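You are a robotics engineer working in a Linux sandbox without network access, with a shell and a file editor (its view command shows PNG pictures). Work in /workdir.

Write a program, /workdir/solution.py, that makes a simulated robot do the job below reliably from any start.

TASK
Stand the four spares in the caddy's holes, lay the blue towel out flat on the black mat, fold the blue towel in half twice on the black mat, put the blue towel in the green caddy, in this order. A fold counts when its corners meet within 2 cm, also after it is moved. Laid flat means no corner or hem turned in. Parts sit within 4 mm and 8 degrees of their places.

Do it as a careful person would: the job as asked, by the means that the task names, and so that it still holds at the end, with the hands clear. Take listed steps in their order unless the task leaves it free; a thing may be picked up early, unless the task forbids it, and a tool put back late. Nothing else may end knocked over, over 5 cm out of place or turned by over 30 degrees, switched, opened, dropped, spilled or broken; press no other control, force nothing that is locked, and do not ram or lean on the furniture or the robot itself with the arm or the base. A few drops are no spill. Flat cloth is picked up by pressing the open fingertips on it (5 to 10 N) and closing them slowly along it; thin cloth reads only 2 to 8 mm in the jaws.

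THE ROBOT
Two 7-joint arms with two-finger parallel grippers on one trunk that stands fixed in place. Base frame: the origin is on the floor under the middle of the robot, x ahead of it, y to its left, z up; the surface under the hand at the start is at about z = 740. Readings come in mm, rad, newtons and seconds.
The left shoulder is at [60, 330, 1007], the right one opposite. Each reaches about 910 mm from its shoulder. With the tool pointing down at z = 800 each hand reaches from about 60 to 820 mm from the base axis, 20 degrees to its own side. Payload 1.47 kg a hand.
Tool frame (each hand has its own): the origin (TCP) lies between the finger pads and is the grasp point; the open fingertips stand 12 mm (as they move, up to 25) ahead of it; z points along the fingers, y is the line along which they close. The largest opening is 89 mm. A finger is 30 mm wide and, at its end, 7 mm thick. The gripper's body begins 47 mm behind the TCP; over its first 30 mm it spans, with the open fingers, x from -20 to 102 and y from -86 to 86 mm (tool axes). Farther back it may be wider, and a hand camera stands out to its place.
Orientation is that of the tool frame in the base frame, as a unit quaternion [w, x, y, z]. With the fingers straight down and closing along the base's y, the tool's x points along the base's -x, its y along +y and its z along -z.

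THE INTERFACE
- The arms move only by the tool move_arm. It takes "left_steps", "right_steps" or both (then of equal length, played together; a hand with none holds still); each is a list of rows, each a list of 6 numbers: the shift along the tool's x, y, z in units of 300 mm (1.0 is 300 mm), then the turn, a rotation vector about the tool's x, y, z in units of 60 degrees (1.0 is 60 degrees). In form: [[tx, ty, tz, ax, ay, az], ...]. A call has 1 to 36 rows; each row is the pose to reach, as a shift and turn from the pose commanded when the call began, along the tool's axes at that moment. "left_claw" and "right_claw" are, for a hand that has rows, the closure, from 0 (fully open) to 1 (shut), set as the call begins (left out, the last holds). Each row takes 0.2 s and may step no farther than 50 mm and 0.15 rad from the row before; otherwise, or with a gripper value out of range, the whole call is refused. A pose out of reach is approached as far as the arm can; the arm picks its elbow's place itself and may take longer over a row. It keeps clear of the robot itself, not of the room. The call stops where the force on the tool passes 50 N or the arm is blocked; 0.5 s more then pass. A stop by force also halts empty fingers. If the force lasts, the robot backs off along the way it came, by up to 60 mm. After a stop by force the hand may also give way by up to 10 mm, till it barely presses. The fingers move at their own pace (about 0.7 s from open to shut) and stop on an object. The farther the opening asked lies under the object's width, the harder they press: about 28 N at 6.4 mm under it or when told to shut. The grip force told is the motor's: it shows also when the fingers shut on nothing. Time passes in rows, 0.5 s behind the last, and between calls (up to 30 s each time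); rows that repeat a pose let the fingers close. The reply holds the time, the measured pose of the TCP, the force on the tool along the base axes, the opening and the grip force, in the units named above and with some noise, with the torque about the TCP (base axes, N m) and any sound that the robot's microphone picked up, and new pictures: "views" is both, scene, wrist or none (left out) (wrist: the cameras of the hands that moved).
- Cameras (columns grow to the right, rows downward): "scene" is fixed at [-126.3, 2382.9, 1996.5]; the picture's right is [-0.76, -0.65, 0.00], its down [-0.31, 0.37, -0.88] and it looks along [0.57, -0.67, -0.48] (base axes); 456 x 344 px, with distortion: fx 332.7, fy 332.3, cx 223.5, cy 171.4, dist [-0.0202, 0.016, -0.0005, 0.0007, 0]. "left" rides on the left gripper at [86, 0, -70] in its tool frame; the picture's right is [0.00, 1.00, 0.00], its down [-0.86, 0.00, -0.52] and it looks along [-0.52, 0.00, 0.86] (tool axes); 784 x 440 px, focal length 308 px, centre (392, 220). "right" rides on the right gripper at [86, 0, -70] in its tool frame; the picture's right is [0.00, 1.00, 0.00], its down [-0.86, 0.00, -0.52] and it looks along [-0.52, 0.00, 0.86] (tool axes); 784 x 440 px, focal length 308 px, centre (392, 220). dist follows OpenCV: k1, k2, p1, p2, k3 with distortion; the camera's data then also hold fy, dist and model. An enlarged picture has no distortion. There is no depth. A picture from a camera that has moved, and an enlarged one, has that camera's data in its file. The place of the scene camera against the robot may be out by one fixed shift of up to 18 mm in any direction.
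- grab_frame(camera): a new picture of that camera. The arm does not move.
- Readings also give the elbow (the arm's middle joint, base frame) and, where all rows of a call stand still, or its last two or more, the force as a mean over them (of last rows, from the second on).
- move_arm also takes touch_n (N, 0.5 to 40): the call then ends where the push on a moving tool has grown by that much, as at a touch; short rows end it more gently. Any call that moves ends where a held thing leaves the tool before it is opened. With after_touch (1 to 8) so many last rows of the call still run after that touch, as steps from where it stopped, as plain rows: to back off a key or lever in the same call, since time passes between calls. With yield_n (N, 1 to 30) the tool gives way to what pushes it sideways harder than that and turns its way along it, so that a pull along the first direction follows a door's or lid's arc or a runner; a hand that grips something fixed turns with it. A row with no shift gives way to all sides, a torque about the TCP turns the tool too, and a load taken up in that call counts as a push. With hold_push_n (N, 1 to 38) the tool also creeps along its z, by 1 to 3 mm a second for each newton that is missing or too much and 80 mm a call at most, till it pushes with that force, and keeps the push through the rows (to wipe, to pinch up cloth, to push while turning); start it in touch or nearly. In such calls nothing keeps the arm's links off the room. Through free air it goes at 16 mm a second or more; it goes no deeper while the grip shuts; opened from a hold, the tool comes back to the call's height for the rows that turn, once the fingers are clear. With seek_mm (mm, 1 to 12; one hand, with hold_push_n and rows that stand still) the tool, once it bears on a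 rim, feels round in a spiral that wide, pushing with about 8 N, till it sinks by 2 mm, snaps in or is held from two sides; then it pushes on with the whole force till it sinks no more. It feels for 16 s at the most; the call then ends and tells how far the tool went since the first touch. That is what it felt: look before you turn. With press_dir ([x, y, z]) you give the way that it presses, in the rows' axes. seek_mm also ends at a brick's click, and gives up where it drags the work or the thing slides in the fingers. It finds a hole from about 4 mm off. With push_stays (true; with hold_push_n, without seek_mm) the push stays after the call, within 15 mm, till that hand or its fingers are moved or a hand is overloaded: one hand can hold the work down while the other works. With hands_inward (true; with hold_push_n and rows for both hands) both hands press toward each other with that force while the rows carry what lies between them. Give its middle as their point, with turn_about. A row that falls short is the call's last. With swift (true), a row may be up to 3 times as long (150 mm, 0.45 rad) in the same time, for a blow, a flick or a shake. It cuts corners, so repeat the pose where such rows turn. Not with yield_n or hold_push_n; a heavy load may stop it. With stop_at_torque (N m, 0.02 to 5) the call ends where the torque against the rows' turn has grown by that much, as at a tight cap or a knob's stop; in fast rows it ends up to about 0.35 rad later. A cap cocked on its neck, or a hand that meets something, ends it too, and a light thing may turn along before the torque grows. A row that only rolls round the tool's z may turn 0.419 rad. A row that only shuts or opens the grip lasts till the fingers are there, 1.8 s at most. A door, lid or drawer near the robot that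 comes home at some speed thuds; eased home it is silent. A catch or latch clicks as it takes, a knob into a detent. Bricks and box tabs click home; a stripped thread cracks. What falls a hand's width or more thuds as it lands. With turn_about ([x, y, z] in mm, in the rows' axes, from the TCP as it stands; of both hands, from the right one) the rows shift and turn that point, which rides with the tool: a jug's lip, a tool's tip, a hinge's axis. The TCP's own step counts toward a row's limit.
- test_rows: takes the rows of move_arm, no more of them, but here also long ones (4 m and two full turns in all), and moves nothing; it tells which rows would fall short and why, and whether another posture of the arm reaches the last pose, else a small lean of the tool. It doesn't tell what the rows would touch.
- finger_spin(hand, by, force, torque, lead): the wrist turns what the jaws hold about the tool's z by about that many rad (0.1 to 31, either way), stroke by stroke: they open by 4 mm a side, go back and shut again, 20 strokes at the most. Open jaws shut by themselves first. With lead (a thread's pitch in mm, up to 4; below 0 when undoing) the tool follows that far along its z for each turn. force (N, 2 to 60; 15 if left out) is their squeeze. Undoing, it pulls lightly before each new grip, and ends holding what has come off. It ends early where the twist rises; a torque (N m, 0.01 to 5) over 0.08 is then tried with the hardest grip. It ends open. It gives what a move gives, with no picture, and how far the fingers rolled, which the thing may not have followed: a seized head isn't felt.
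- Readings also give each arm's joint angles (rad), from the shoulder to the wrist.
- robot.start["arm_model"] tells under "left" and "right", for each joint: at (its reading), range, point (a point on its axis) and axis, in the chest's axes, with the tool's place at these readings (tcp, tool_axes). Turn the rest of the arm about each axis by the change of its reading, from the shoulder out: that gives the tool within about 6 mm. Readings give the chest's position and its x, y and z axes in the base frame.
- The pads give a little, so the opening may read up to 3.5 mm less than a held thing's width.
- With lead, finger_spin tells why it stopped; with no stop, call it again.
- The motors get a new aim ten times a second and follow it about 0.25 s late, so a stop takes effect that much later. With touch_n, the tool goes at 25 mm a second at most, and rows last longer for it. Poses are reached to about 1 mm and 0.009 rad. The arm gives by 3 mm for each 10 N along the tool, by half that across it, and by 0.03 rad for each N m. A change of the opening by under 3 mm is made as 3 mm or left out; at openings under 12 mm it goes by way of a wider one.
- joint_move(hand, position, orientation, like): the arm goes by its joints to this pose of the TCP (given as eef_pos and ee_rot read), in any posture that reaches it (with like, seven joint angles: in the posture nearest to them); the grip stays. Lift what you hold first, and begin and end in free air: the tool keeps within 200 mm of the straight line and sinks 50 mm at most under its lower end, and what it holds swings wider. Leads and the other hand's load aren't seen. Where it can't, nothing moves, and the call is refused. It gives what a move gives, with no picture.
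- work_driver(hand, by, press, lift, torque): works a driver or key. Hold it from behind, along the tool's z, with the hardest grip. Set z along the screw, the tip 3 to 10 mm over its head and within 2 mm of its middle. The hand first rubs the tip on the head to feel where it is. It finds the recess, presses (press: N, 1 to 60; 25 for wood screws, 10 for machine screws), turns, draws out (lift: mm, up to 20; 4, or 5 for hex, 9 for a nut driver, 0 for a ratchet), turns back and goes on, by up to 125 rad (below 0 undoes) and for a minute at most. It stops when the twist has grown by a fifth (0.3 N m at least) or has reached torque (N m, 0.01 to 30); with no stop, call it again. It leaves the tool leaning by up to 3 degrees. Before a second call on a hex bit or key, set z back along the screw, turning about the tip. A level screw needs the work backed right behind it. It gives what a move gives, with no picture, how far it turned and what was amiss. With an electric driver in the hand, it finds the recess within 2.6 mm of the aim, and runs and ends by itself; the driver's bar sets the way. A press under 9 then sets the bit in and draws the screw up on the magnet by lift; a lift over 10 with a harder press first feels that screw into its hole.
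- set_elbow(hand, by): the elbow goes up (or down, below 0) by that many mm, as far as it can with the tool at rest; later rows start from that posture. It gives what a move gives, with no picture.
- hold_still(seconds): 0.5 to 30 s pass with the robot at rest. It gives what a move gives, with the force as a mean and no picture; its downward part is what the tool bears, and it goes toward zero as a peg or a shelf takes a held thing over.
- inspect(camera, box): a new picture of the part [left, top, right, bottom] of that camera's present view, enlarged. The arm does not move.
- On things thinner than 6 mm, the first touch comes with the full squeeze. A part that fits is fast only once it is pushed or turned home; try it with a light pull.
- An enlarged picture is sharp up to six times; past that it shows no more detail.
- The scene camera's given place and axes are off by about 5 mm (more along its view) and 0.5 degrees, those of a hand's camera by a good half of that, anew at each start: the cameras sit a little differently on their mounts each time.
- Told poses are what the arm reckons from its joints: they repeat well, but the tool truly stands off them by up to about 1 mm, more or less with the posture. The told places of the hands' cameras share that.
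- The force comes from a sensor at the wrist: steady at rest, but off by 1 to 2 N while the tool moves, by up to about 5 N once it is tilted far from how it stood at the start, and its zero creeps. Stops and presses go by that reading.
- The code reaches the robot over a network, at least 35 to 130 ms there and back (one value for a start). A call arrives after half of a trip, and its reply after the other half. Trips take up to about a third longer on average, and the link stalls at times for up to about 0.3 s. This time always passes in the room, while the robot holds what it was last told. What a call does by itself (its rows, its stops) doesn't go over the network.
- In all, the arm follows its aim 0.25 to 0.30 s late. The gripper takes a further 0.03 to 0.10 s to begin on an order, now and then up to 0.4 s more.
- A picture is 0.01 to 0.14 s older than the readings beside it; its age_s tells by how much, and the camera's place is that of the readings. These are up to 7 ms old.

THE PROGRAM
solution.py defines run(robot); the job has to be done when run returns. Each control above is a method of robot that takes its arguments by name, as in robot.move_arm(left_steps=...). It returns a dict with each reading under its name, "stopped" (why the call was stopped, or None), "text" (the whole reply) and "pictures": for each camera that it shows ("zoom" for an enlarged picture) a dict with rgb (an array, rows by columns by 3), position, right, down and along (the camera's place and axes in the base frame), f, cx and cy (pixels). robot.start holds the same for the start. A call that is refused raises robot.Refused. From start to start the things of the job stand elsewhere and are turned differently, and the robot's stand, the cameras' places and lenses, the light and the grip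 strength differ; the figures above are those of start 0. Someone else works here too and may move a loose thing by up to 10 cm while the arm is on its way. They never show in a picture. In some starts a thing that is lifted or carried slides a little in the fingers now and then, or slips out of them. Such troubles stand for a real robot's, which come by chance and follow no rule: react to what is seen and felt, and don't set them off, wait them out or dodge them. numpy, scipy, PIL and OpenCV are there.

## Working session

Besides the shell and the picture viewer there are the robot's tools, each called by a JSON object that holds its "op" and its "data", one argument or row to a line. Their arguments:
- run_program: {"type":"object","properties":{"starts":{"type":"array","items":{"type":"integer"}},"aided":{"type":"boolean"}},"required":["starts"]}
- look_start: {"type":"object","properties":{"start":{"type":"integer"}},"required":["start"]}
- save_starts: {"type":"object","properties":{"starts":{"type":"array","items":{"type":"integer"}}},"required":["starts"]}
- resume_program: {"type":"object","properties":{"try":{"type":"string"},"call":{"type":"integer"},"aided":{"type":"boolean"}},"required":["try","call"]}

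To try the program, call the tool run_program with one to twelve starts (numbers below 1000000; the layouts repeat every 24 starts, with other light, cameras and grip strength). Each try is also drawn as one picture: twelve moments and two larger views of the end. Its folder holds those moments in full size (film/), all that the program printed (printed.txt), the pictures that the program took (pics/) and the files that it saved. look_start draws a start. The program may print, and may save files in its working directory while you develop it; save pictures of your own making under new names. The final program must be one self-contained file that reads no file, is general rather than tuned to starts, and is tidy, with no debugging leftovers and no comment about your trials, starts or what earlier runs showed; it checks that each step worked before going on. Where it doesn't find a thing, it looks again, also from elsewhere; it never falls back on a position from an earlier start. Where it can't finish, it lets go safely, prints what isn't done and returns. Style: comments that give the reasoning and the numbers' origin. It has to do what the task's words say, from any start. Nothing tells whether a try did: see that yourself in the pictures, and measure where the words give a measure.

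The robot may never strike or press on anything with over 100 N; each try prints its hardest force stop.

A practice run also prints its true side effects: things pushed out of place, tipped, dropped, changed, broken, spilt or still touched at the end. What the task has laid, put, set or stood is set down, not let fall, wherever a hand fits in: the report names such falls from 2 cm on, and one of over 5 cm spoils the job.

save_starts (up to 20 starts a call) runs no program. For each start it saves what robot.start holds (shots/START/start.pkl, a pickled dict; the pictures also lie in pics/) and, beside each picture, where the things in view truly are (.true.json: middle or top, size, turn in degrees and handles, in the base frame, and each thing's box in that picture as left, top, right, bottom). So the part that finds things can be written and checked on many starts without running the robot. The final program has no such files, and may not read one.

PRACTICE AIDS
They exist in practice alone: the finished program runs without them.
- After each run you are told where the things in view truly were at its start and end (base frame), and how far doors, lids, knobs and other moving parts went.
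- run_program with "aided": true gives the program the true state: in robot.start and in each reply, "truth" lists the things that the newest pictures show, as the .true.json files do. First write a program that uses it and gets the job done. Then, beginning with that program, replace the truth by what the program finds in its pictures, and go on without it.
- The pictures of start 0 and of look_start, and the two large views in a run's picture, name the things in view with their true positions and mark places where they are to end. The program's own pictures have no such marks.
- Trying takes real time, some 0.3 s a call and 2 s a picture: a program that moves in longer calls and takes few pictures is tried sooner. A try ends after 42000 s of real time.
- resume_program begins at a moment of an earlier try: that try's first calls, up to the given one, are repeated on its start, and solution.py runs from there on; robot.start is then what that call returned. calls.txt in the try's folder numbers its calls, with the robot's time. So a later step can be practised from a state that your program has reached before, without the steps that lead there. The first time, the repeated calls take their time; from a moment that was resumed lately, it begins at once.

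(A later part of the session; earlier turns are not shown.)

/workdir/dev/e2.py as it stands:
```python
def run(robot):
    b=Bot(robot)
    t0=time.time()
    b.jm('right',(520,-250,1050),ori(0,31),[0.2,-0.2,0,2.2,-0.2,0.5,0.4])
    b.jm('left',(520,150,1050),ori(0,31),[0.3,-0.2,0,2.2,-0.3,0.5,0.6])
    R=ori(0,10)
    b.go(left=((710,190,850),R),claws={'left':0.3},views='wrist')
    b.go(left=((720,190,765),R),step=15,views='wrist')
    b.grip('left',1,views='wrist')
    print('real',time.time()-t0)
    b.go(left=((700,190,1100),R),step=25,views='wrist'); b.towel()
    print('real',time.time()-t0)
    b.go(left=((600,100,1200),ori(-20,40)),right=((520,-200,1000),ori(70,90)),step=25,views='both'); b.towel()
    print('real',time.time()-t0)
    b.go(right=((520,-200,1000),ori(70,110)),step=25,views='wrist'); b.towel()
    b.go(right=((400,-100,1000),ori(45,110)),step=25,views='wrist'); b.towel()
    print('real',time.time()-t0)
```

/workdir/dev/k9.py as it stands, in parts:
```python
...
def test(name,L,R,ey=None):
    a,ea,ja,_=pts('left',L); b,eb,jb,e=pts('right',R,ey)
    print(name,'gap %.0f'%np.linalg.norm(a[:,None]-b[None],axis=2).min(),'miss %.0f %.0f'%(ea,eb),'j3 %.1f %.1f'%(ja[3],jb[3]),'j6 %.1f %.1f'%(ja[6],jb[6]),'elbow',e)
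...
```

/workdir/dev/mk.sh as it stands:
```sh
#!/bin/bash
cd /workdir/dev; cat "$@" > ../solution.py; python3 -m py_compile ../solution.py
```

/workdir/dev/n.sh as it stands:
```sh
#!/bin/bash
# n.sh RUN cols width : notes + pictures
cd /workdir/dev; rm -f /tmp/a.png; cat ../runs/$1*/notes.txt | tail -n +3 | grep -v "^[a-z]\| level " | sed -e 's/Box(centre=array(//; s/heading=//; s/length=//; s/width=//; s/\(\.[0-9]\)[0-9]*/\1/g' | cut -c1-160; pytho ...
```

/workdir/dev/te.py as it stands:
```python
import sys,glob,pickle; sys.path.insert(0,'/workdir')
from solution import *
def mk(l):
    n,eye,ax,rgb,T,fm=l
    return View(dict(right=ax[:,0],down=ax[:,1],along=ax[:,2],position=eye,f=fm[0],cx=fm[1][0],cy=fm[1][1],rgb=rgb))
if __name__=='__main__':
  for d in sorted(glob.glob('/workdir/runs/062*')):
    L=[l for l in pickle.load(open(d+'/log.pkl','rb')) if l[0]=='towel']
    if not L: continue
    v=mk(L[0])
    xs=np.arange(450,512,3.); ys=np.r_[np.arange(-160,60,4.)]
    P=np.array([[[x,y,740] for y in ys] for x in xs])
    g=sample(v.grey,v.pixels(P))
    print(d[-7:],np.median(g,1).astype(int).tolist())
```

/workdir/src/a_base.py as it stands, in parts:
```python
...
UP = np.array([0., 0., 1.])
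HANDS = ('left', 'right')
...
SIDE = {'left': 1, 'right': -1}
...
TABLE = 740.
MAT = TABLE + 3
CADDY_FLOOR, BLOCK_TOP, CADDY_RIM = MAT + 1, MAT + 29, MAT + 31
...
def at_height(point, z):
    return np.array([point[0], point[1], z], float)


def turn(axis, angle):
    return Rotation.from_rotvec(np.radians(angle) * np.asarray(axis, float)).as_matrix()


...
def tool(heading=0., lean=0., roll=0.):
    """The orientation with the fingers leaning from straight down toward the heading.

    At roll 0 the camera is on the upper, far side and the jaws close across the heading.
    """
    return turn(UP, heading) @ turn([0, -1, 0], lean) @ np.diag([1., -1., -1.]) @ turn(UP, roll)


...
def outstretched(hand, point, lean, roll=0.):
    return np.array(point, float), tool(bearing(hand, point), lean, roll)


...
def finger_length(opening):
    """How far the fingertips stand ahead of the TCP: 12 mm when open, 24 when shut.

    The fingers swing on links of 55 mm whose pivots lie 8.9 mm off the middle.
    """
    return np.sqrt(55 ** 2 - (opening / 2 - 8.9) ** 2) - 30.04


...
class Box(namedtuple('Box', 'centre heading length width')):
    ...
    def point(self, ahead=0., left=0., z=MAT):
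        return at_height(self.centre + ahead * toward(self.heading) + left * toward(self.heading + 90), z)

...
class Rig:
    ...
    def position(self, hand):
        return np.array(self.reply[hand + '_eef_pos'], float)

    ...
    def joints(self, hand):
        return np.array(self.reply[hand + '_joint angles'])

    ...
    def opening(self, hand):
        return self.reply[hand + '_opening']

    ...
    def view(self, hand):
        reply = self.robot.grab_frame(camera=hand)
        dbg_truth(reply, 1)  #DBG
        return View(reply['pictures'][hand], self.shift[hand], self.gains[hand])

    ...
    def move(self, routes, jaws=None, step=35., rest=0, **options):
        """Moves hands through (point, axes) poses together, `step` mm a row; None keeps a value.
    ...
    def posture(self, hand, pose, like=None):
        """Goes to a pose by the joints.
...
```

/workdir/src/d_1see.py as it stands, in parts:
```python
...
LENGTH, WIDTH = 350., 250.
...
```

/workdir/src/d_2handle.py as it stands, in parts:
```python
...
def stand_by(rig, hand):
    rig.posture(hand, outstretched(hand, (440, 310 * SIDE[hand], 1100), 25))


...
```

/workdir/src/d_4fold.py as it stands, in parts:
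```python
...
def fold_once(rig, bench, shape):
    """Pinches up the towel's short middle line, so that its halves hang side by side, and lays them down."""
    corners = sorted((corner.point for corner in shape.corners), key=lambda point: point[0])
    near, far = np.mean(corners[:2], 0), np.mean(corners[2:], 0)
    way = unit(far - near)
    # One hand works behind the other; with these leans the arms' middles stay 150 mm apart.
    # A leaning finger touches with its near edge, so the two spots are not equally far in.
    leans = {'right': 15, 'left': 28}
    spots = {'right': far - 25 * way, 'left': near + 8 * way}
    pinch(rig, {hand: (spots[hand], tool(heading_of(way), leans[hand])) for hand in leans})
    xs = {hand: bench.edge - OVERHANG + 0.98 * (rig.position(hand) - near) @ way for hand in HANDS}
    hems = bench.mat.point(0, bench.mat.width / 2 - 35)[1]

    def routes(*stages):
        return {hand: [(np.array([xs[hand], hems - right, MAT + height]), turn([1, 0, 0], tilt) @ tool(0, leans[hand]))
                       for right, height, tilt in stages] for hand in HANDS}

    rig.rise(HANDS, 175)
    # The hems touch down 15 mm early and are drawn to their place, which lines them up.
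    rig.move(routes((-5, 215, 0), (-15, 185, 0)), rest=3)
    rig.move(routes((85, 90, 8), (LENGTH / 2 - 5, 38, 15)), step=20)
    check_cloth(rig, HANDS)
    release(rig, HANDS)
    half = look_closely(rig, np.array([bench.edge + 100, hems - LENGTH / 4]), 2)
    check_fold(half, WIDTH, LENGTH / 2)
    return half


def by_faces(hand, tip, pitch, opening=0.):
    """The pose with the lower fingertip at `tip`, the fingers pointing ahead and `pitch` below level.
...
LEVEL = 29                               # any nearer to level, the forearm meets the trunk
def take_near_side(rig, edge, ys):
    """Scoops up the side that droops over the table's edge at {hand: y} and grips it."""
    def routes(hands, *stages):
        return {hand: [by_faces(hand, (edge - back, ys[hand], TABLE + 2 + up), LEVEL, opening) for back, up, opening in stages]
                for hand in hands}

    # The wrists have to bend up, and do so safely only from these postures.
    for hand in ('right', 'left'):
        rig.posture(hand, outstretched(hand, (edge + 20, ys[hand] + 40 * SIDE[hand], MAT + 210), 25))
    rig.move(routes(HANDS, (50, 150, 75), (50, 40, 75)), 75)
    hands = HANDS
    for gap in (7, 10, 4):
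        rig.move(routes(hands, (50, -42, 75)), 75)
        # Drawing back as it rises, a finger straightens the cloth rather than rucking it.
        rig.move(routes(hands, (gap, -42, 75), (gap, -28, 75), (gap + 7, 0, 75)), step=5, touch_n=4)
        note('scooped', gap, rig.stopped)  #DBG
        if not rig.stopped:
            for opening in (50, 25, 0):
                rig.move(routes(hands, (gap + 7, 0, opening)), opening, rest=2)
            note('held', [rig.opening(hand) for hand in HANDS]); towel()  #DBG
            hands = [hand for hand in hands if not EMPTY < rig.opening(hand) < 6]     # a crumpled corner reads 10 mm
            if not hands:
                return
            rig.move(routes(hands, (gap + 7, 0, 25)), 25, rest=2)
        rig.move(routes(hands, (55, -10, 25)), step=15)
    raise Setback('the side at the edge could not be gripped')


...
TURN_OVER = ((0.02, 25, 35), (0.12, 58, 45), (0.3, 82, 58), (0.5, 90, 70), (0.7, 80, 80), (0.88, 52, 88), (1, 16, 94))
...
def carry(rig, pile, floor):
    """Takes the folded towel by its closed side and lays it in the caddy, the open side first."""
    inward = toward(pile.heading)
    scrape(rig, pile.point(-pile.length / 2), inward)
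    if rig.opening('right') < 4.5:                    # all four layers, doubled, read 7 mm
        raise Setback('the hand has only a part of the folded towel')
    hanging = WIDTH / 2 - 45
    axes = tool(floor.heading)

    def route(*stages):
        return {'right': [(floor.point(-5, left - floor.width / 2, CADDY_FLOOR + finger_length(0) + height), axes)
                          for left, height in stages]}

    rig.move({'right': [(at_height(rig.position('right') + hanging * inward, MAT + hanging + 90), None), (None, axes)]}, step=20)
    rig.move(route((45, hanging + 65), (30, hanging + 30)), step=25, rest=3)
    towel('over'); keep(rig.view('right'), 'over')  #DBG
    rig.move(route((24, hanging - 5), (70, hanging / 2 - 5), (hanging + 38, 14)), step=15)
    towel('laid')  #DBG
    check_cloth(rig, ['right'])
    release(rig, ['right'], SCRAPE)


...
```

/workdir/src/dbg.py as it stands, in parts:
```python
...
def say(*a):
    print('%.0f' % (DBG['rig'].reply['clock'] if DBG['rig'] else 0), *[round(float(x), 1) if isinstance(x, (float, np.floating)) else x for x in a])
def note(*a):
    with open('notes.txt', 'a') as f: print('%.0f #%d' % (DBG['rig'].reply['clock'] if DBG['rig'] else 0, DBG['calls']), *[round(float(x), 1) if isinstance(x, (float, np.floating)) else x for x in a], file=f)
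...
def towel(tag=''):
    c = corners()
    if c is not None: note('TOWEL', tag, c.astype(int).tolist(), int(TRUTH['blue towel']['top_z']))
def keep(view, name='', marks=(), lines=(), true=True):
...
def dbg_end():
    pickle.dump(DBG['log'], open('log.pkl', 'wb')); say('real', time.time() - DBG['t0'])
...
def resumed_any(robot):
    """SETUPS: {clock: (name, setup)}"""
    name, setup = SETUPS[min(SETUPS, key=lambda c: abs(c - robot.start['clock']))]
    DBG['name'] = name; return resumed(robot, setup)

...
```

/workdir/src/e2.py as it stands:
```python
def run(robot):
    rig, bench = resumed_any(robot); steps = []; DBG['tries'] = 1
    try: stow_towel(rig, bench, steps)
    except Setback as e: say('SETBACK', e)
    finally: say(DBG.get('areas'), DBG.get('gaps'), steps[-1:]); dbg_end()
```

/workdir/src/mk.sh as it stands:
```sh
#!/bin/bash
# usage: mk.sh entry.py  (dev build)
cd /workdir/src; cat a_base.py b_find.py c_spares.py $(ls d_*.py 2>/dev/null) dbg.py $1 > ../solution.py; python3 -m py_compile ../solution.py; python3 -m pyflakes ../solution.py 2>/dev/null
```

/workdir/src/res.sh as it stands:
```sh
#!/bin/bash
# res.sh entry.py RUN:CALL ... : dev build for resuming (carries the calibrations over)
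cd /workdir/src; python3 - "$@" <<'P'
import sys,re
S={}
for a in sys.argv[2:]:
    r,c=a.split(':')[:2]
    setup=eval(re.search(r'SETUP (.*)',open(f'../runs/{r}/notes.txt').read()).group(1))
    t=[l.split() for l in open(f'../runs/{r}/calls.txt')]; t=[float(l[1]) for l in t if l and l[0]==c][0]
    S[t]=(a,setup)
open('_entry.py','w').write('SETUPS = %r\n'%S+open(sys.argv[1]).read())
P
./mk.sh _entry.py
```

View /tmp/a.png

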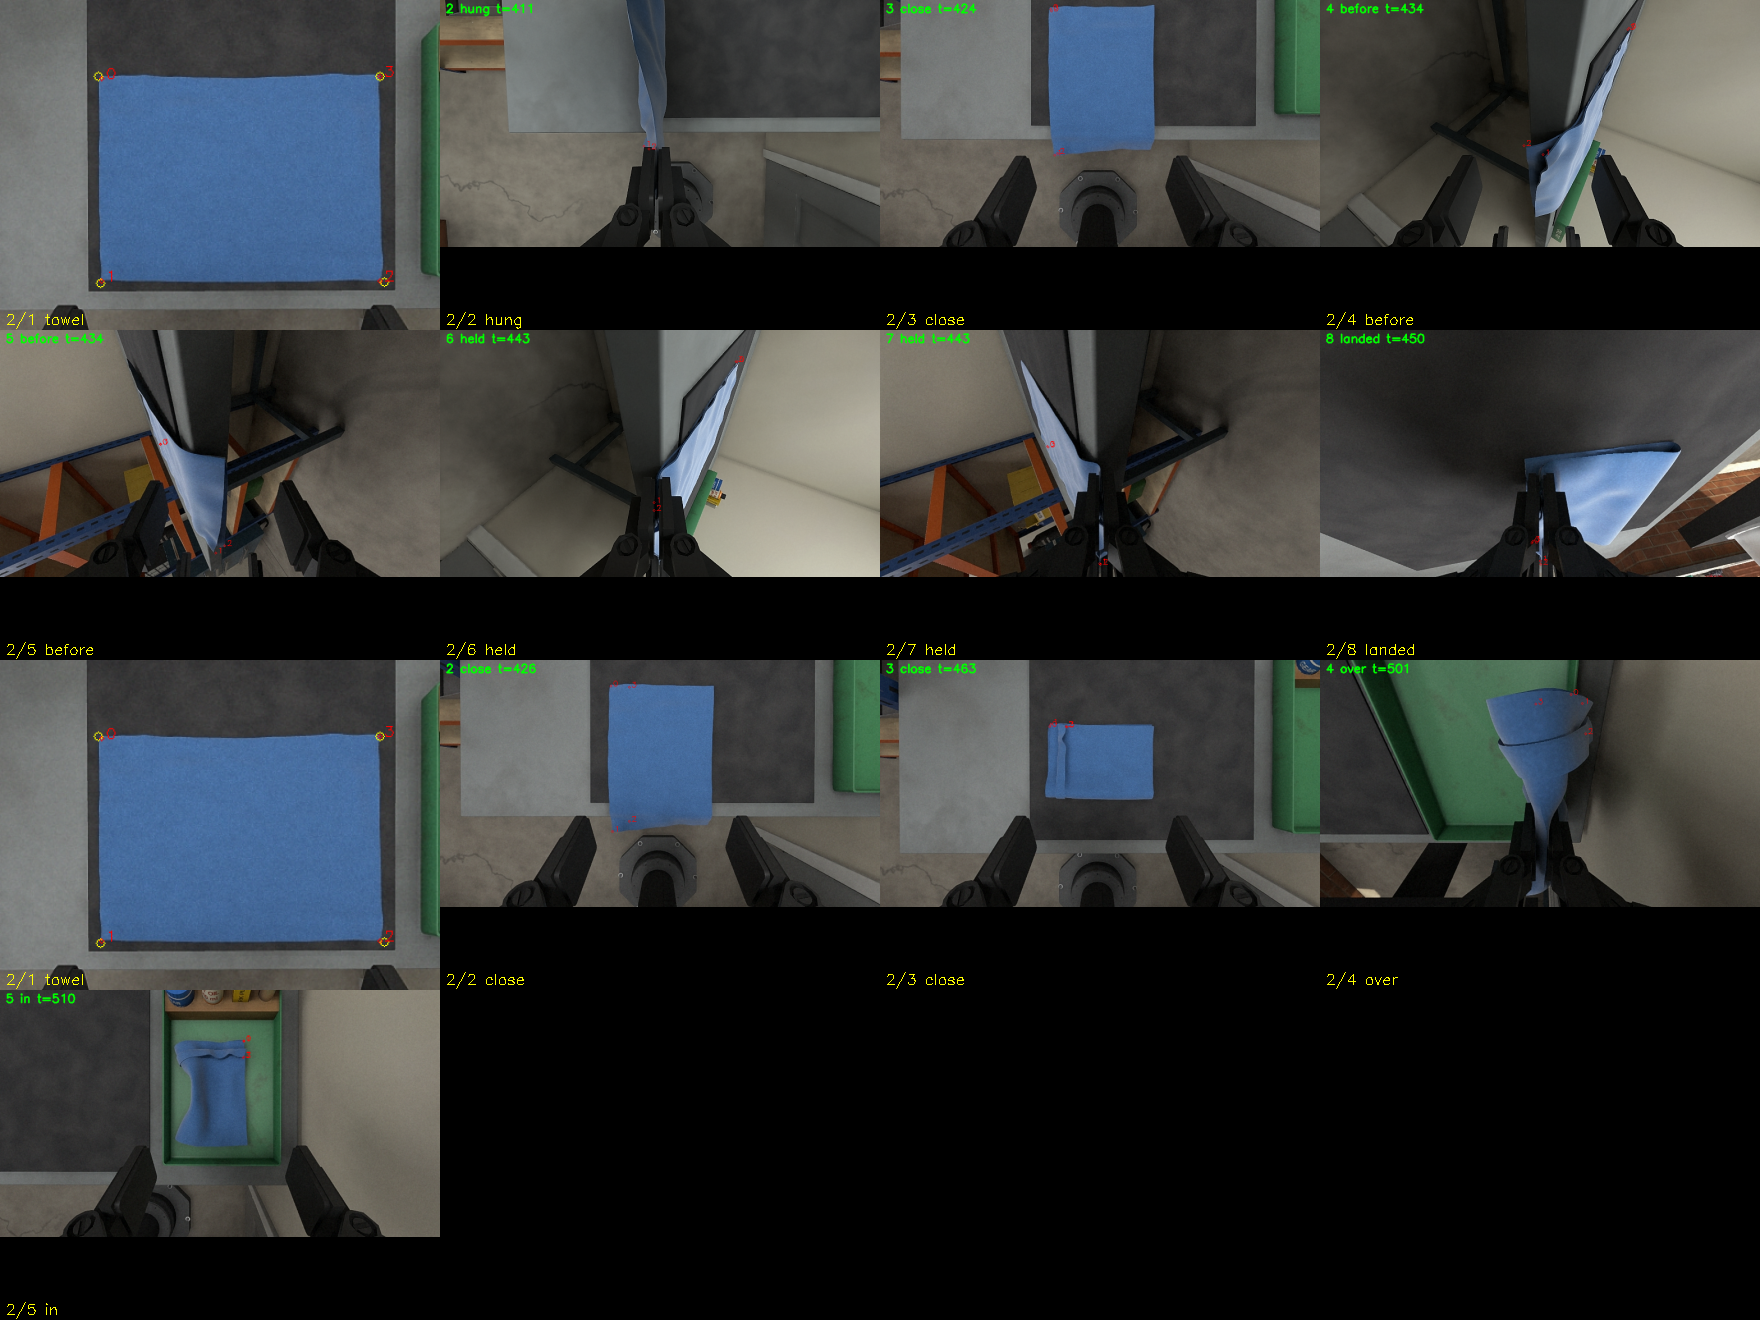

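```bash
cd /workdir/src; python3 - <<'P'
s=open('d_4fold.py').read()
s=s.replace("""    # The hems touch down 15 mm early and are drawn to their place, which lines them up.
    rig.move(routes((-5, 215, 0), (-15, 185, 0)), rest=3)
    rig.move(routes((85, 90, 8), (LENGTH / 2 - 5, 38, 15)), step=20)
""","""    rig.move(routes((-60, 230, 0)), rest=4)
    # The hems touch the mat at a height of 190 mm. The hands keep moving on from before that,
    # so that both hems trail and neither is rolled under.
    rig.move(routes((-45, 196, 0), (-5, 176, 0)), step=10)
    towel('trailing')  #DBG
    rig.move(routes((85, 90, 8), (LENGTH / 2 - 5, 38, 15)), step=20)
""")
old=s[s.index("    hanging = WIDTH / 2 - 45"):s.index("    towel('laid')  #DBG")]
new='''    axes = tool(floor.heading)

    def route(*stages):
        return {'right': [(floor.point(-5, left, CADDY_FLOOR + finger_length(0) + height), axes) for left, height in stages]}

    # The open side hangs 85 mm below the fingertips and flares out 35 mm to the right.
    rig.move({'right': [(at_height(rig.position('right') + 25 * inward, MAT + 170), None), (None, axes)]}, step=20)
    rig.move(route((-10, 145), (-30, 100)), step=25, rest=3)
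    towel('over'); keep(rig.view('right'), 'over')  #DBG
    rig.move(route((-30, 70), (-5, 40), (18, 12)), step=10)
'''
s=s.replace(old,new)
open('d_4fold.py','w').write(s)
P
./res.sh e2.py 071_start2:207
```

```text
(no output)
```

{"op": "resume_program", "data": {
  "try": "071_start2",
  "call": 207,
  "aided": true
}}

```text
start 2: the program ran to its end; ended at 420 s after 18 calls; force stops 0; side effects: none; picture: runs/076_start2/film.png
truly, at the start (base frame, mm): grease pot middle [667.0, 8.0, 770.0], turned -114.0 degrees; oil phial middle [695.0, -90.0, 785.0], turned -99.0 degrees; plug carton middle [683.0, -198.0, 780.0], turned -113.0 degrees; tube spanner middle [627.0, -121.0, 778.0], turned -95.0 degrees; blue towel middle [727.0, 218.0, 759.0], its own corners [[699.0, 221.0, 741.0], [672.0, 152.0, 765.0], [665.0, 182.0, 772.0], [830.0, 277.0, 741.0]], 23% lying open; black mat top [690.0, -85.0, 743.0], turned -90.0 degrees; green caddy top [648.0, -405.0, 744.0], turned -90.0 degrees; green caddy middle [675.0, -405.0, 757.0], turned -90.0 degrees
truly, at the end (base frame, mm): blue towel middle [660.0, -27.0, 746.0], its own corners [[582.0, -155.0, 747.0], [580.0, 94.0, 746.0], [573.0, 98.0, 746.0], [570.0, -147.0, 750.0]], 51% lying open; black mat top [690.0, -85.0, 743.0], turned -90.0 degrees; green caddy top [648.0, -405.0, 744.0], turned -90.0 degrees; green caddy middle [675.0, -405.0, 757.0], turned -90.0 degrees
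Trying again: the left hand did not reach [466. 135. 973.].
420 SETBACK the towel would not stay folded
420 [105] None ['laid flat']
420 real 102.6
```

```bash
cd /workdir; cat runs/076_start2/notes.txt | cut -c1-400; cat dev/k9.py; tail -20 runs/076_start2/calls.txt | cut -c1-200
```

```text
384 #0 SETUP {'mat': [[691.0, -84.0, 743.0], 0.0, 370.0, 388.0], 'shift': {'left': [2.16, -2.22, 3.2], 'right': [-0.79, -0.1, -0.55]}, 'gains': {'left': [0.9950000047683716, 1.0110000371932983, 0.9950000047683716], 'right': [0.9890000224113464, 1.00600004196167, 1.00600004196167]}}
387 #4 TOWEL  [[775, 92, 746], [520, 92, 749], [519, -260, 744], [774, -257, 750]] 752
387 #4 area 105.7 100.0 [(89, 3), (88, 2), (88, 4), (94, 0)] real 2.1
399 #10 level 42 r-1.7 l-1.0 r0.2 l0.6 1.4 1.4 [762.8 -80.6 770.4] [530.  -86.2 772.4]
405 #12 pinch [2.4, 2.4]
405 #12 TOWEL pinched [[778, 74, 745], [524, 76, 748], [521, -247, 744], [775, -245, 750]] 769
411 #15 SHORT left [504.    9.3 977.7] [0.67, 0.02, 0.04, 2.13, -0.5, 0.67, 1.05] ut the tool's z of: [4.014, -1.92]
right joints allow a turn about the tool's z of: [2.618, -3.491]
chest position: [-0.0, -0.1, 1007.0]
chest axes: [[1.0, 0.0, 0.0], [0.0, 1.0, 0.0], [0.0, 0.0, 1.0]]
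411 #15 SETBACK the left hand did not reach [466. 135. 973.]
import sys; sys.path.insert(0,'/workdir')
from solution import *
A={h:Arm(ARM[h],np.array(ARM['chest'])) for h in HANDS}
def pts(h,pose,ey=None):
    j=A[h].neutral(pose)
    if ey is not None: j=A[h].reach(j,pose,ey)[0]
    p,R,piv,_=A[h].forward(j)
    seg=[piv[3],piv[5],piv[6],p-60*R[:,2]]
    P=np.vstack([np.linspace(a,b,15) for a,b in zip(seg,seg[1:])])
    return P,distance(p,pose[0]),j,piv[3]
def test(name,L,R,ey=None):
    a,ea,ja,_=pts('left',L); b,eb,jb,e=pts('right',R,ey)
    print(name,'gap %.0f'%np.linalg.norm(a[:,None]-b[None],axis=2).min(),'miss %.0f %.0f'%(ea,eb),'j3 %.1f %.1f'%(ja[3],jb[3]),'j6 %.1f %.1f'%(ja[6],jb[6]),'elbow',e)
for ll in (0,15,28):
  for lr in (0,15,28):
    for ey in (None,-370):
      test(f'R far l{ll} r{lr} {ey}',touching((530,-85),tool(0,ll),42),touching((745,-85),tool(0,lr),42),ey)
for ll,lr in ((28,0),(28,15),(40,28)):
    test(f'L far l{ll} r{lr}',touching((745,-85),tool(0,ll),42),touching((530,-85),tool(0,lr),42))
for y,z in ((-150,200),(-85,200),(50,40),(95,200),(-85,40)):
    for ll,lr in ((15,15),(28,15),(28,28)):
        test(f'lay {y} {z} l{ll} r{lr}',(np.array([467,y,MAT+z]),tool(0,ll)),(np.array([683,y,MAT+z]),tool(0,lr)),-370)
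test('abreast 150',touching((600,-10),tool(90),42),touching((600,-160),tool(-90),42))
206 384.0 s move_arm
207 384.1 s grab_frame
208 385.0 s joint_move
209 385.9 s joint_move
210 386.8 s move_arm
211 386.9 s grab_frame
212 389.1 s joint_move
213 392.3 s joint_move
214 394.8 s move_arm
215 396.9 s move_arm
216 397.9 s move_arm
217 399.0 s move_arm
218 404.1 s move_arm
219 405.1 s move_arm
220 406.2 s move_arm
221 408.9 s move_arm
222 411.0 s move_arm
223 416.5 s move_arm
224 417.8 s move_arm
225 419.8 s move_arm
```

```bash
cd /workdir/dev; cat > k10.py <<'P'
exec(open('k9.py').read().split("for ll in")[0])
for y,z,t in ((135,230,0),(100,220,0),(80,215,0),(40,215,0),(0,215,0),(-85,215,0),(-100,38,15),(-130,38,15),(-160,38,15),(-190,38,15)):
    for ey in (None,-370):
        test(f'lay {y} {z} {ey}',(np.array([466,y,MAT+z]),turn([1,0,0],t)@tool(0,28)),(np.array([695,y,MAT+z]),turn([1,0,0],t)@tool(0,15)),ey)
P
python3 k10.py; grep -n "SHORT" -B2 ../src/a_base.py
```

```text
lay 135 230 None gap 158 miss 0 31 j3 2.5 0.3 j6 0.8 0.7 elbow [ 286.5 -146.5 1067.5]
lay 135 230 -370 gap 196 miss 0 34 j3 2.5 0.9 j6 0.8 1.0 elbow [ 324.9 -228.4 1097.5]
lay 100 220 None gap 149 miss 0 13 j3 2.5 0.2 j6 1.0 0.6 elbow [ 295.9 -153.1 1048.2]
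lay 100 220 -370 gap 177 miss 0 15 j3 2.5 -0.1 j6 1.0 0.6 elbow [ 324.2 -225.3 1095.9]
lay 80 215 None gap 150 miss 0 1 j3 2.4 0.4 j6 1.0 0.6 elbow [ 293.8 -163.3 1085.8]
lay 80 215 -370 gap 195 miss 0 10 j3 2.4 0.9 j6 1.0 1.0 elbow [ 330.1 -241.6 1096. ]
lay 40 215 None gap 155 miss 0 0 j3 2.3 0.9 j6 1.1 0.6 elbow [ 275.4 -192.5 1159.8]
lay 40 215 -370 gap 196 miss 0 6 j3 2.3 1.0 j6 1.1 1.0 elbow [ 337.9 -276.1 1099.6]
lay 0 215 None gap 153 miss 0 0 j3 2.2 1.1 j6 1.2 0.6 elbow [ 264.  -214.4 1190.6]
lay 0 215 -370 gap 195 miss 0 4 j3 2.2 1.1 j6 1.2 1.0 elbow [ 341.7 -310.3 1101.6]
lay -85 215 None gap 144 miss 0 0 j3 2.0 1.4 j6 1.3 0.5 elbow [ 244.4 -252.9 1227.8]
lay -85 215 -370 gap 188 miss 0 0 j3 2.0 1.3 j6 1.3 0.9 elbow [ 316.9 -368.9 1152.6]
lay -100 38 None gap 161 miss 0 0 j3 1.8 1.7 j6 1.5 0.1 elbow [ 283.1 -254.2 1189.1]
lay -100 38 -370 gap 199 miss 0 0 j3 1.8 1.6 j6 1.5 0.7 elbow [ 315.8 -369.3 1154.3]
lay -130 38 None gap 158 miss 0 0 j3 1.7 1.7 j6 1.5 -0.0 elbow [ 281.9 -265.4 1194.8]
lay -130 38 -370 gap 191 miss 0 0 j3 1.7 1.7 j6 1.5 0.6 elbow [ 306.6 -368.7 1169.5]
lay -160 38 None gap 155 miss 0 0 j3 1.5 1.7 j6 1.4 -0.1 elbow [ 281.  -276.6 1199.4]
lay -160 38 -370 gap 182 miss 0 0 j3 1.5 1.7 j6 1.4 0.5 elbow [ 298.8 -369.1 1180.6]
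lay -190 38 None gap 152 miss 0 0 j3 1.4 1.7 j6 1.4 -0.2 elbow [ 280.2 -287.7 1203. ]
lay -190 38 -370 gap 175 miss 0 0 j3 1.4 1.8 j6 1.4 0.3 elbow [ 292.1 -369.5 1189.4]
354-            for hand, path in paths.items():
355-                if distance(self.position(hand), path[-1][0]) > 25:
356:                    note('SHORT', hand, self.position(hand), self.joints(hand).round(2).tolist(), self.reply['text'][-200:])  #DBG
```

```bash
cd /workdir/src; python3 - <<'P'
s=open('a_base.py').read()
s=s.replace("self.reply['text'][-200:])  #DBG","self.reply['text'][:300].replace(chr(10), ' | '))  #DBG")
open('a_base.py','w').write(s)
s=open('d_4fold.py').read()
s=s.replace("hems = bench.mat.point(0, bench.mat.width / 2 - 35)[1]","hems = bench.mat.centre[1] + LENGTH / 4")
open('d_4fold.py','w').write(s)
P
./res.sh e2.py 071_start2:207
```

```text
(no output)
```

{"op": "resume_program", "data": {
  "try": "071_start2",
  "call": 207,
  "aided": true
}}

```text
start 2: the program ran to its end; ended at 476 s after 44 calls; force stops 0; side effects: none; picture: runs/077_start2/film.png
truly, at the start (base frame, mm): grease pot middle [667.0, 8.0, 770.0], turned -114.0 degrees; oil phial middle [695.0, -90.0, 785.0], turned -99.0 degrees; plug carton middle [683.0, -198.0, 780.0], turned -113.0 degrees; tube spanner middle [627.0, -121.0, 778.0], turned -95.0 degrees; blue towel middle [727.0, 218.0, 759.0], its own corners [[699.0, 221.0, 741.0], [672.0, 152.0, 765.0], [665.0, 182.0, 772.0], [830.0, 277.0, 741.0]], 23% lying open; black mat top [690.0, -85.0, 743.0], turned -90.0 degrees; green caddy top [648.0, -405.0, 744.0], turned -90.0 degrees; green caddy middle [675.0, -405.0, 757.0], turned -90.0 degrees
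truly, at the end (base frame, mm): blue towel middle [577.0, -83.0, 744.0], its own corners [[704.0, 3.0, 750.0], [452.0, -1.0, 732.0], [453.0, -8.0, 719.0], [698.0, 1.0, 744.0]], 48% lying open; black mat top [690.0, -85.0, 743.0], turned -90.0 degrees; green caddy top [648.0, -405.0, 744.0], turned -90.0 degrees
Trying again: the left hand did not reach [462.  -5. 965.].
476 SETBACK the towel would not stay folded
476 [105] ['fold1 14/8'] ['laid flat']
476 real 151.9
```

```bash
cd /workdir/dev; ./n.sh 077_ 4 440; python3 cz.py 077_ "close|in|over" 4 440 100
```

```text
387 #4 area 105.7 100.0 [(89, 3), (88, 2), (88, 4), (94, 0)] real 2.8
406 #12 pinch [2.4, 2.4]
406 #12 TOWEL pinched [[776, 74, 745], [522, 75, 747], [520, -246, 744], [774, -244, 750]] 771
416 #16 TOWEL trailing [[706, 51, 744], [457, 47, 740], [448, 37, 738], [693, 26, 744]] 906
427 #23 TOWEL  [[706, 2, 751], [452, 1, 735], [450, -6, 722], [698, 1, 744]] 756
427 #23 box [581. , -84.3, 743. ]), -0.6, 254.0, 184.4) 94.6
427 #23 GAP fold1 14.9 8.1 [[129, 2, 13], [-124, 1, -3], [-126, -5, -16], [121, 1, 6]]
432 #25 swing 30 -337.0 [ 500.1 -194.6  953.5] [ 433.9 -159.   822.7]
443 #29 scooped 7 None
447 #32 held [2.8, 2.0]
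447 #32 TOWEL  [[704, 3, 750], [451, -3, 750], [455, -14, 746], [698, 1, 744]] 758
449 #33 SHORT left [478.5  -5.2 816.9] [1.0, 0.4, -0.0, 2.4, 0.7, -0.6, 1.6] clock: 449.0 | left_eef_pos: [478.5, -5.2, 816.9] | left_ee_rot: [0.3, 0.6, 0.6, 0.
452 #35 SHORT left [437.2   2.  863.9] [1.1, 0.3, -0.0, 2.5, 0.9, -0.7, 1.5] clock: 451.5 | left_eef_pos: [437.2, 2.0, 863.9] | left_ee_rot: [0.3, 0.6, 0.5, 0.2
452 #35 SETBACK the left hand did not reach [462.  -5. 965.]
4
4
```

View /tmp/a.png

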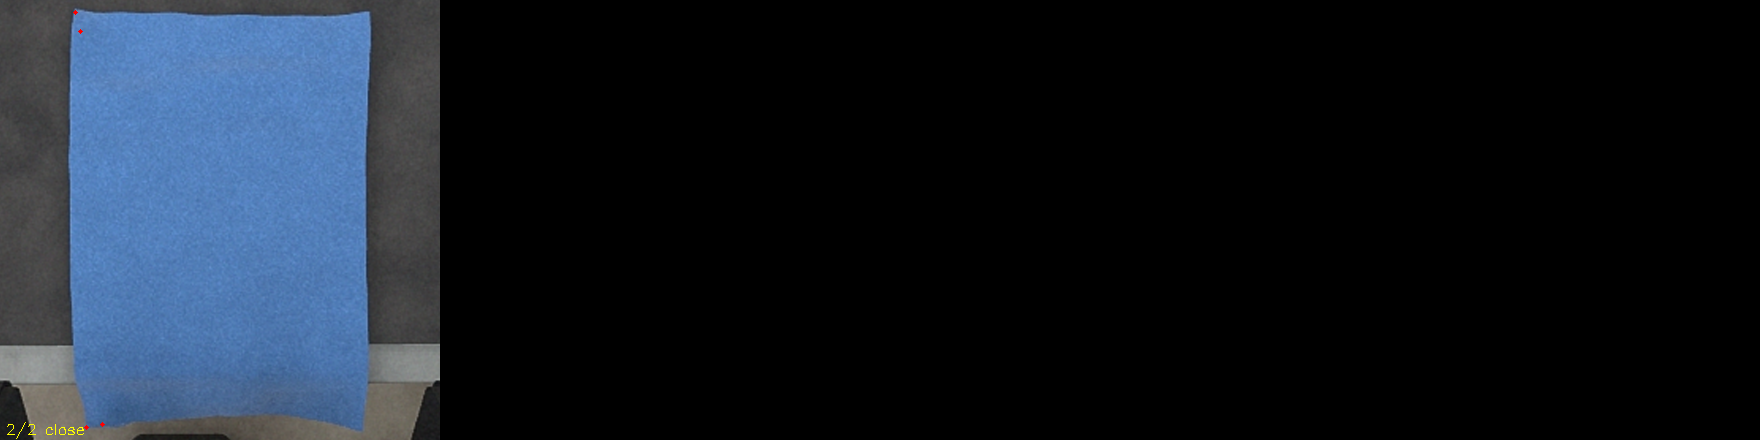

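```bash
cd /workdir/src; python3 - <<'P'
s=open('a_base.py').read()
s=s.replace("self.reply['text'][:300].replace(chr(10), ' | '))  #DBG","why(self))  #DBG")
open('a_base.py','w').write(s)
s=open('dbg.py').read()
s+='''def why(rig):
    odd = [l for l in rig.reply['text'].split(chr(10)) if not l.startswith(('clock', 'left_', 'right_', 'chest', 'left joints', 'right joints', 'truth'))]
    return [(rig.position(h), rig.joints(h).round(1).tolist()) for h in HANDS], odd
'''
open('dbg.py','w').write(s)
P
cat > e5.py <<'P'
def run(robot):
    rig, bench = resumed_any(robot); edge = 480
    stand_by(rig, 'left')
    for mid in (-85, -50):
        ys = {h: mid + SIDE[h] * 72 for h in HANDS}
        try:
            for hand in ('right', 'left'):
                rig.posture(hand, outstretched(hand, (edge + 20, ys[hand] + 40 * SIDE[hand], MAT + 210), 25))
            rig.move({hand: [by_faces(hand, (edge - b, ys[hand], TABLE + 2 + u), LEVEL, 0) for b, u in ((50, 150), (50, 40), (14, 20))] for hand in HANDS}, 0)
            say('at', why(rig))
            starts = {hand: np.array([edge - 10, ys[hand], TABLE + 2]) for hand in HANDS}
            rig.move({hand: [by_faces(hand, starts[hand] + part * np.array([207, 0, 0]) + (up + 10) * UP, pitch) for part, up, pitch in TURN_OVER] for hand in HANDS}, step=15, rest=1)
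            say('ok', why(rig))
        except Setback as e: say(e, why(rig))
        try: rig.move({h: (rig.position(h) + [0, 40 * SIDE[h], 80], None) for h in HANDS})
        except Setback as e: say(e, why(rig))
    dbg_end()
P
./res.sh e5.py 071_start2:207
```

```text
(no output)
```

{"op": "resume_program", "data": {
  "try": "071_start2",
  "call": 207,
  "aided": false
}}

```text
start 2: the program ran to its end; ended at 419 s after 12 calls; force stops 0; side effects: none; picture: runs/078_start2/film.png
truly, at the start (base frame, mm): grease pot middle [667.0, 8.0, 770.0], turned -114.0 degrees; oil phial middle [695.0, -90.0, 785.0], turned -99.0 degrees; plug carton middle [683.0, -198.0, 780.0], turned -113.0 degrees; tube spanner middle [627.0, -121.0, 778.0], turned -95.0 degrees; blue towel middle [727.0, 218.0, 759.0], its own corners [[699.0, 221.0, 741.0], [672.0, 152.0, 765.0], [665.0, 182.0, 772.0], [830.0, 277.0, 741.0]], 23% lying open; black mat top [690.0, -85.0, 743.0], turned -90.0 degrees; green caddy top [648.0, -405.0, 744.0], turned -90.0 degrees; green caddy middle [675.0, -405.0, 757.0], turned -90.0 degrees
truly, at the end (base frame, mm): grease pot middle [796.0, -341.0, 771.0], turned -124.0 degrees; oil phial middle [795.0, -391.0, 786.0], turned -109.0 degrees; blue towel middle [646.0, -83.0, 744.0], its own corners [[775.0, 92.0, 746.0], [520.0, 92.0, 749.0], [519.0, -260.0, 744.0], [774.0, -257.0, 750.0]], 100% lying open; black mat top [690.0, -85.0, 743.0], turned -90.0 degrees; green caddy top [648.0, -405.0, 744.0], turned -90.0 degrees; green caddy middle [675.0, -405.0, 757.0], turned -90.0 degrees
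396 at ([(array([446. ,  -6.2, 772.2]), [1.2, 0.8, -0.1, 2.4, 0.7, -1.1, 1.8]), (array([ 445.2, -163.3,  773.1]), [1.3, 1.1, -0.7, 2.8, 0.2, -1.4, 2.5])], [])
403 ok ([(array([678.6,  -6.3, 790.9]), [0.7, 1.1, -0.5, 1.0, 0.8, 1.2, 1.7]), (array([ 678.9, -162.5,  790.7]), [-0.2, 0.9, 0.5, 1.4, -0.2, 1.0, 1.9])], [])
418 at ([(array([445.9,  29.4, 773.1]), [1.4, 0.8, -0.4, 2.6, 0.6, -1.1, 2.1]), (array([ 446.2, -128. ,  773.8]), [1.3, 1.0, -0.6, 2.8, 0.3, -1.3, 2.4])], [])
418 the right elbow would meet the wall ([(array([445.9,  29.4, 773.1]), [1.4, 0.8, -0.4, 2.6, 0.6, -1.1, 2.1]), (array([ 446.2, -128. ,  773.8]), [1.3, 1.0, -0.6, 2.8, 0.3, -1.3, 2.4])], [])
419 real 28.2
```

```bash
cd /workdir/src; python3 - <<'P'
s=open('d_4fold.py').read()
s=s.replace("            note('held', [rig.opening(hand) for hand in HANDS]); towel()  #DBG","            note('held', [rig.opening(hand) for hand in HANDS], why(rig), rig.reply['right_elbow']); towel()  #DBG")
open('d_4fold.py','w').write(s)
P
./res.sh e2.py 071_start2:207
```

```text
(no output)
```

{"op": "resume_program", "data": {
  "try": "071_start2",
  "call": 207,
  "aided": true
}}

```text
start 2: the program ran to its end; ended at 472 s after 52 calls; force stops 0; side effects: none; picture: runs/079_start2/film.png
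truly, at the start (base frame, mm): grease pot middle [667.0, 8.0, 770.0], turned -114.0 degrees; oil phial middle [695.0, -90.0, 785.0], turned -99.0 degrees; plug carton middle [683.0, -198.0, 780.0], turned -113.0 degrees; tube spanner middle [627.0, -121.0, 778.0], turned -95.0 degrees; blue towel middle [727.0, 218.0, 759.0], its own corners [[699.0, 221.0, 741.0], [672.0, 152.0, 765.0], [665.0, 182.0, 772.0], [830.0, 277.0, 741.0]], 23% lying open; black mat top [690.0, -85.0, 743.0], turned -90.0 degrees; green caddy top [648.0, -405.0, 744.0], turned -90.0 degrees; green caddy middle [675.0, -405.0, 757.0], turned -90.0 degrees
truly, at the end (base frame, mm): grease pot middle [796.0, -341.0, 771.0], turned -124.0 degrees; oil phial middle [795.0, -391.0, 786.0], turned -109.0 degrees; blue towel middle [578.0, -82.0, 744.0], its own corners [[705.0, 3.0, 749.0], [452.0, -1.0, 737.0], [449.0, -8.0, 732.0], [701.0, 2.0, 744.0]], 48% lying open; black mat top [690.0, -85.0, 743.0], turned -90.0 degrees; green caddy top [648.0, -405.0, 744.0], turned -90.0 degrees; green caddy middle [675.0, -405.0, 757.0], turned -90.0 degrees
Trying again: the left hand did not reach [462.  -5. 965.].
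472 SETBACK the towel would not stay folded
472 [105] ['fold1 11/6'] ['laid flat']
472 real 227.4
```

```bash
cd /workdir; tail -n +4 runs/079_start2/notes.txt | cut -c1-700
```

```text
398 #9 level 42 r-0.0 l-0.6 0.2 0.2 [762.3 -81.1 771. ] [529.7 -85.7 772.3]
405 #11 pinch [2.4, 2.4]
405 #11 TOWEL pinched [[778, 76, 745], [523, 77, 748], [519, -245, 744], [774, -244, 750]] 770
415 #15 TOWEL trailing [[708, 49, 744], [457, 44, 741], [450, 37, 740], [698, 22, 744]] 907
425 #20 POSTURE right [502.3 -84.  938.7] [0.56, -0.08, 0.0, 2.38, -0.67, 0.46, 1.1] [0.44, -0.08, 0.12, 2.38, -0.66, 0.45, 1.11] [84.0, -312.0, 1302.8]
426 #22 TOWEL  [[708, 2, 749], [454, 2, 736], [452, -2, 725], [702, 1, 744]] 754
426 #22 box Box(centre=array([582.1, -83.9, 743. ]), heading=-0.750701904296875, length=253.64862060546875, width=183.5994110107422) 94.0
426 #22 GAP fold1 11.9 6.1 [[129, 1, 10], [-125, 1, -2], [-127, -2, -13], [123, 0, 5]]
431 #24 swing 30 -338.0 [ 500.3 -193.6  953.4] [ 433.9 -158.5  822.7]
441 #28 scooped 7 None
446 #31 held [2.8, 0.0] ([(array([445.7,  -5.1, 753.5]), [1.2, 0.9, -0.1, 2.4, 0.7, -1.1, 1.9]), (array([ 447.8, -160.2,  758. ]), [-0.5, -2.0, 2.4, 2.7, 3.1, 0.7, 1.0])], ["right hand out of reach, approached as far as the arm can: row 1 (row 1: the arm would meet the robot's body; short by 5.0 mm and 0.0 rad)"]) [-151.0, -183.1, 857.1]
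446 #31 TOWEL  [[705, 3, 749], [452, -4, 750], [453, -9, 748], [701, 2, 744]] 754
450 #35 scooped 10 None
455 #38 held [2.8, 0.0] ([(array([445.7,  -5. , 753.5]), [1.2, 0.9, -0.1, 2.4, 0.7, -1.1, 1.9]), (array([ 442.4, -160.2,  753.6]), [-0.4, -2.0, 2.4, 2.7, 3.1, 0.7, 1.0])], []) [-155.2, -185.8, 859.2]
455 #38 TOWEL  [[705, 3, 749], [452, -3, 750], [453, -9, 748], [701, 2, 744]] 754
460 #42 scooped 4 None
464 #45 held [2.8, 0.0] ([(array([445.7,  -5.1, 753.5]), [1.2, 0.9, -0.1, 2.4, 0.7, -1.1, 1.9]), (array([ 450.7, -160.8,  758. ]), [-0.5, -2.0, 2.3, 2.7, 3.1, 0.7, 1.0])], ["right hand out of reach, approached as far as the arm can: row 1 (row 1: the arm would meet the robot's body; short by 5.0 mm and 0.0 rad)"]) [-147.0, -179.0, 857.0]
464 #45 TOWEL  [[705, 3, 749], [452, -4, 750], [453, -9, 748], [701, 2, 744]] 754
469 #49 SHORT left [412.1   5.8 772.3] [1.19, 0.8, -0.06, 2.52, 0.78, -1.17, 1.89] ([(array([412.1,   5.8, 772.3]), [1.2, 0.8, -0.1, 2.5, 0.8, -1.2, 1.9]), (array([ 390. , -166.4,  765.4]), [-0.3, -1.8, 2.4, 2.8, 3.1, 0.5, 1.0])], ["right hand out of reach, approached as far as the arm can: row 2 (row 2: the arm would meet the robot's body; short by 16.0 mm and 0.0 rad)"])
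469 #49 SETBACK the left hand did not reach [462.  -5. 965.]
```

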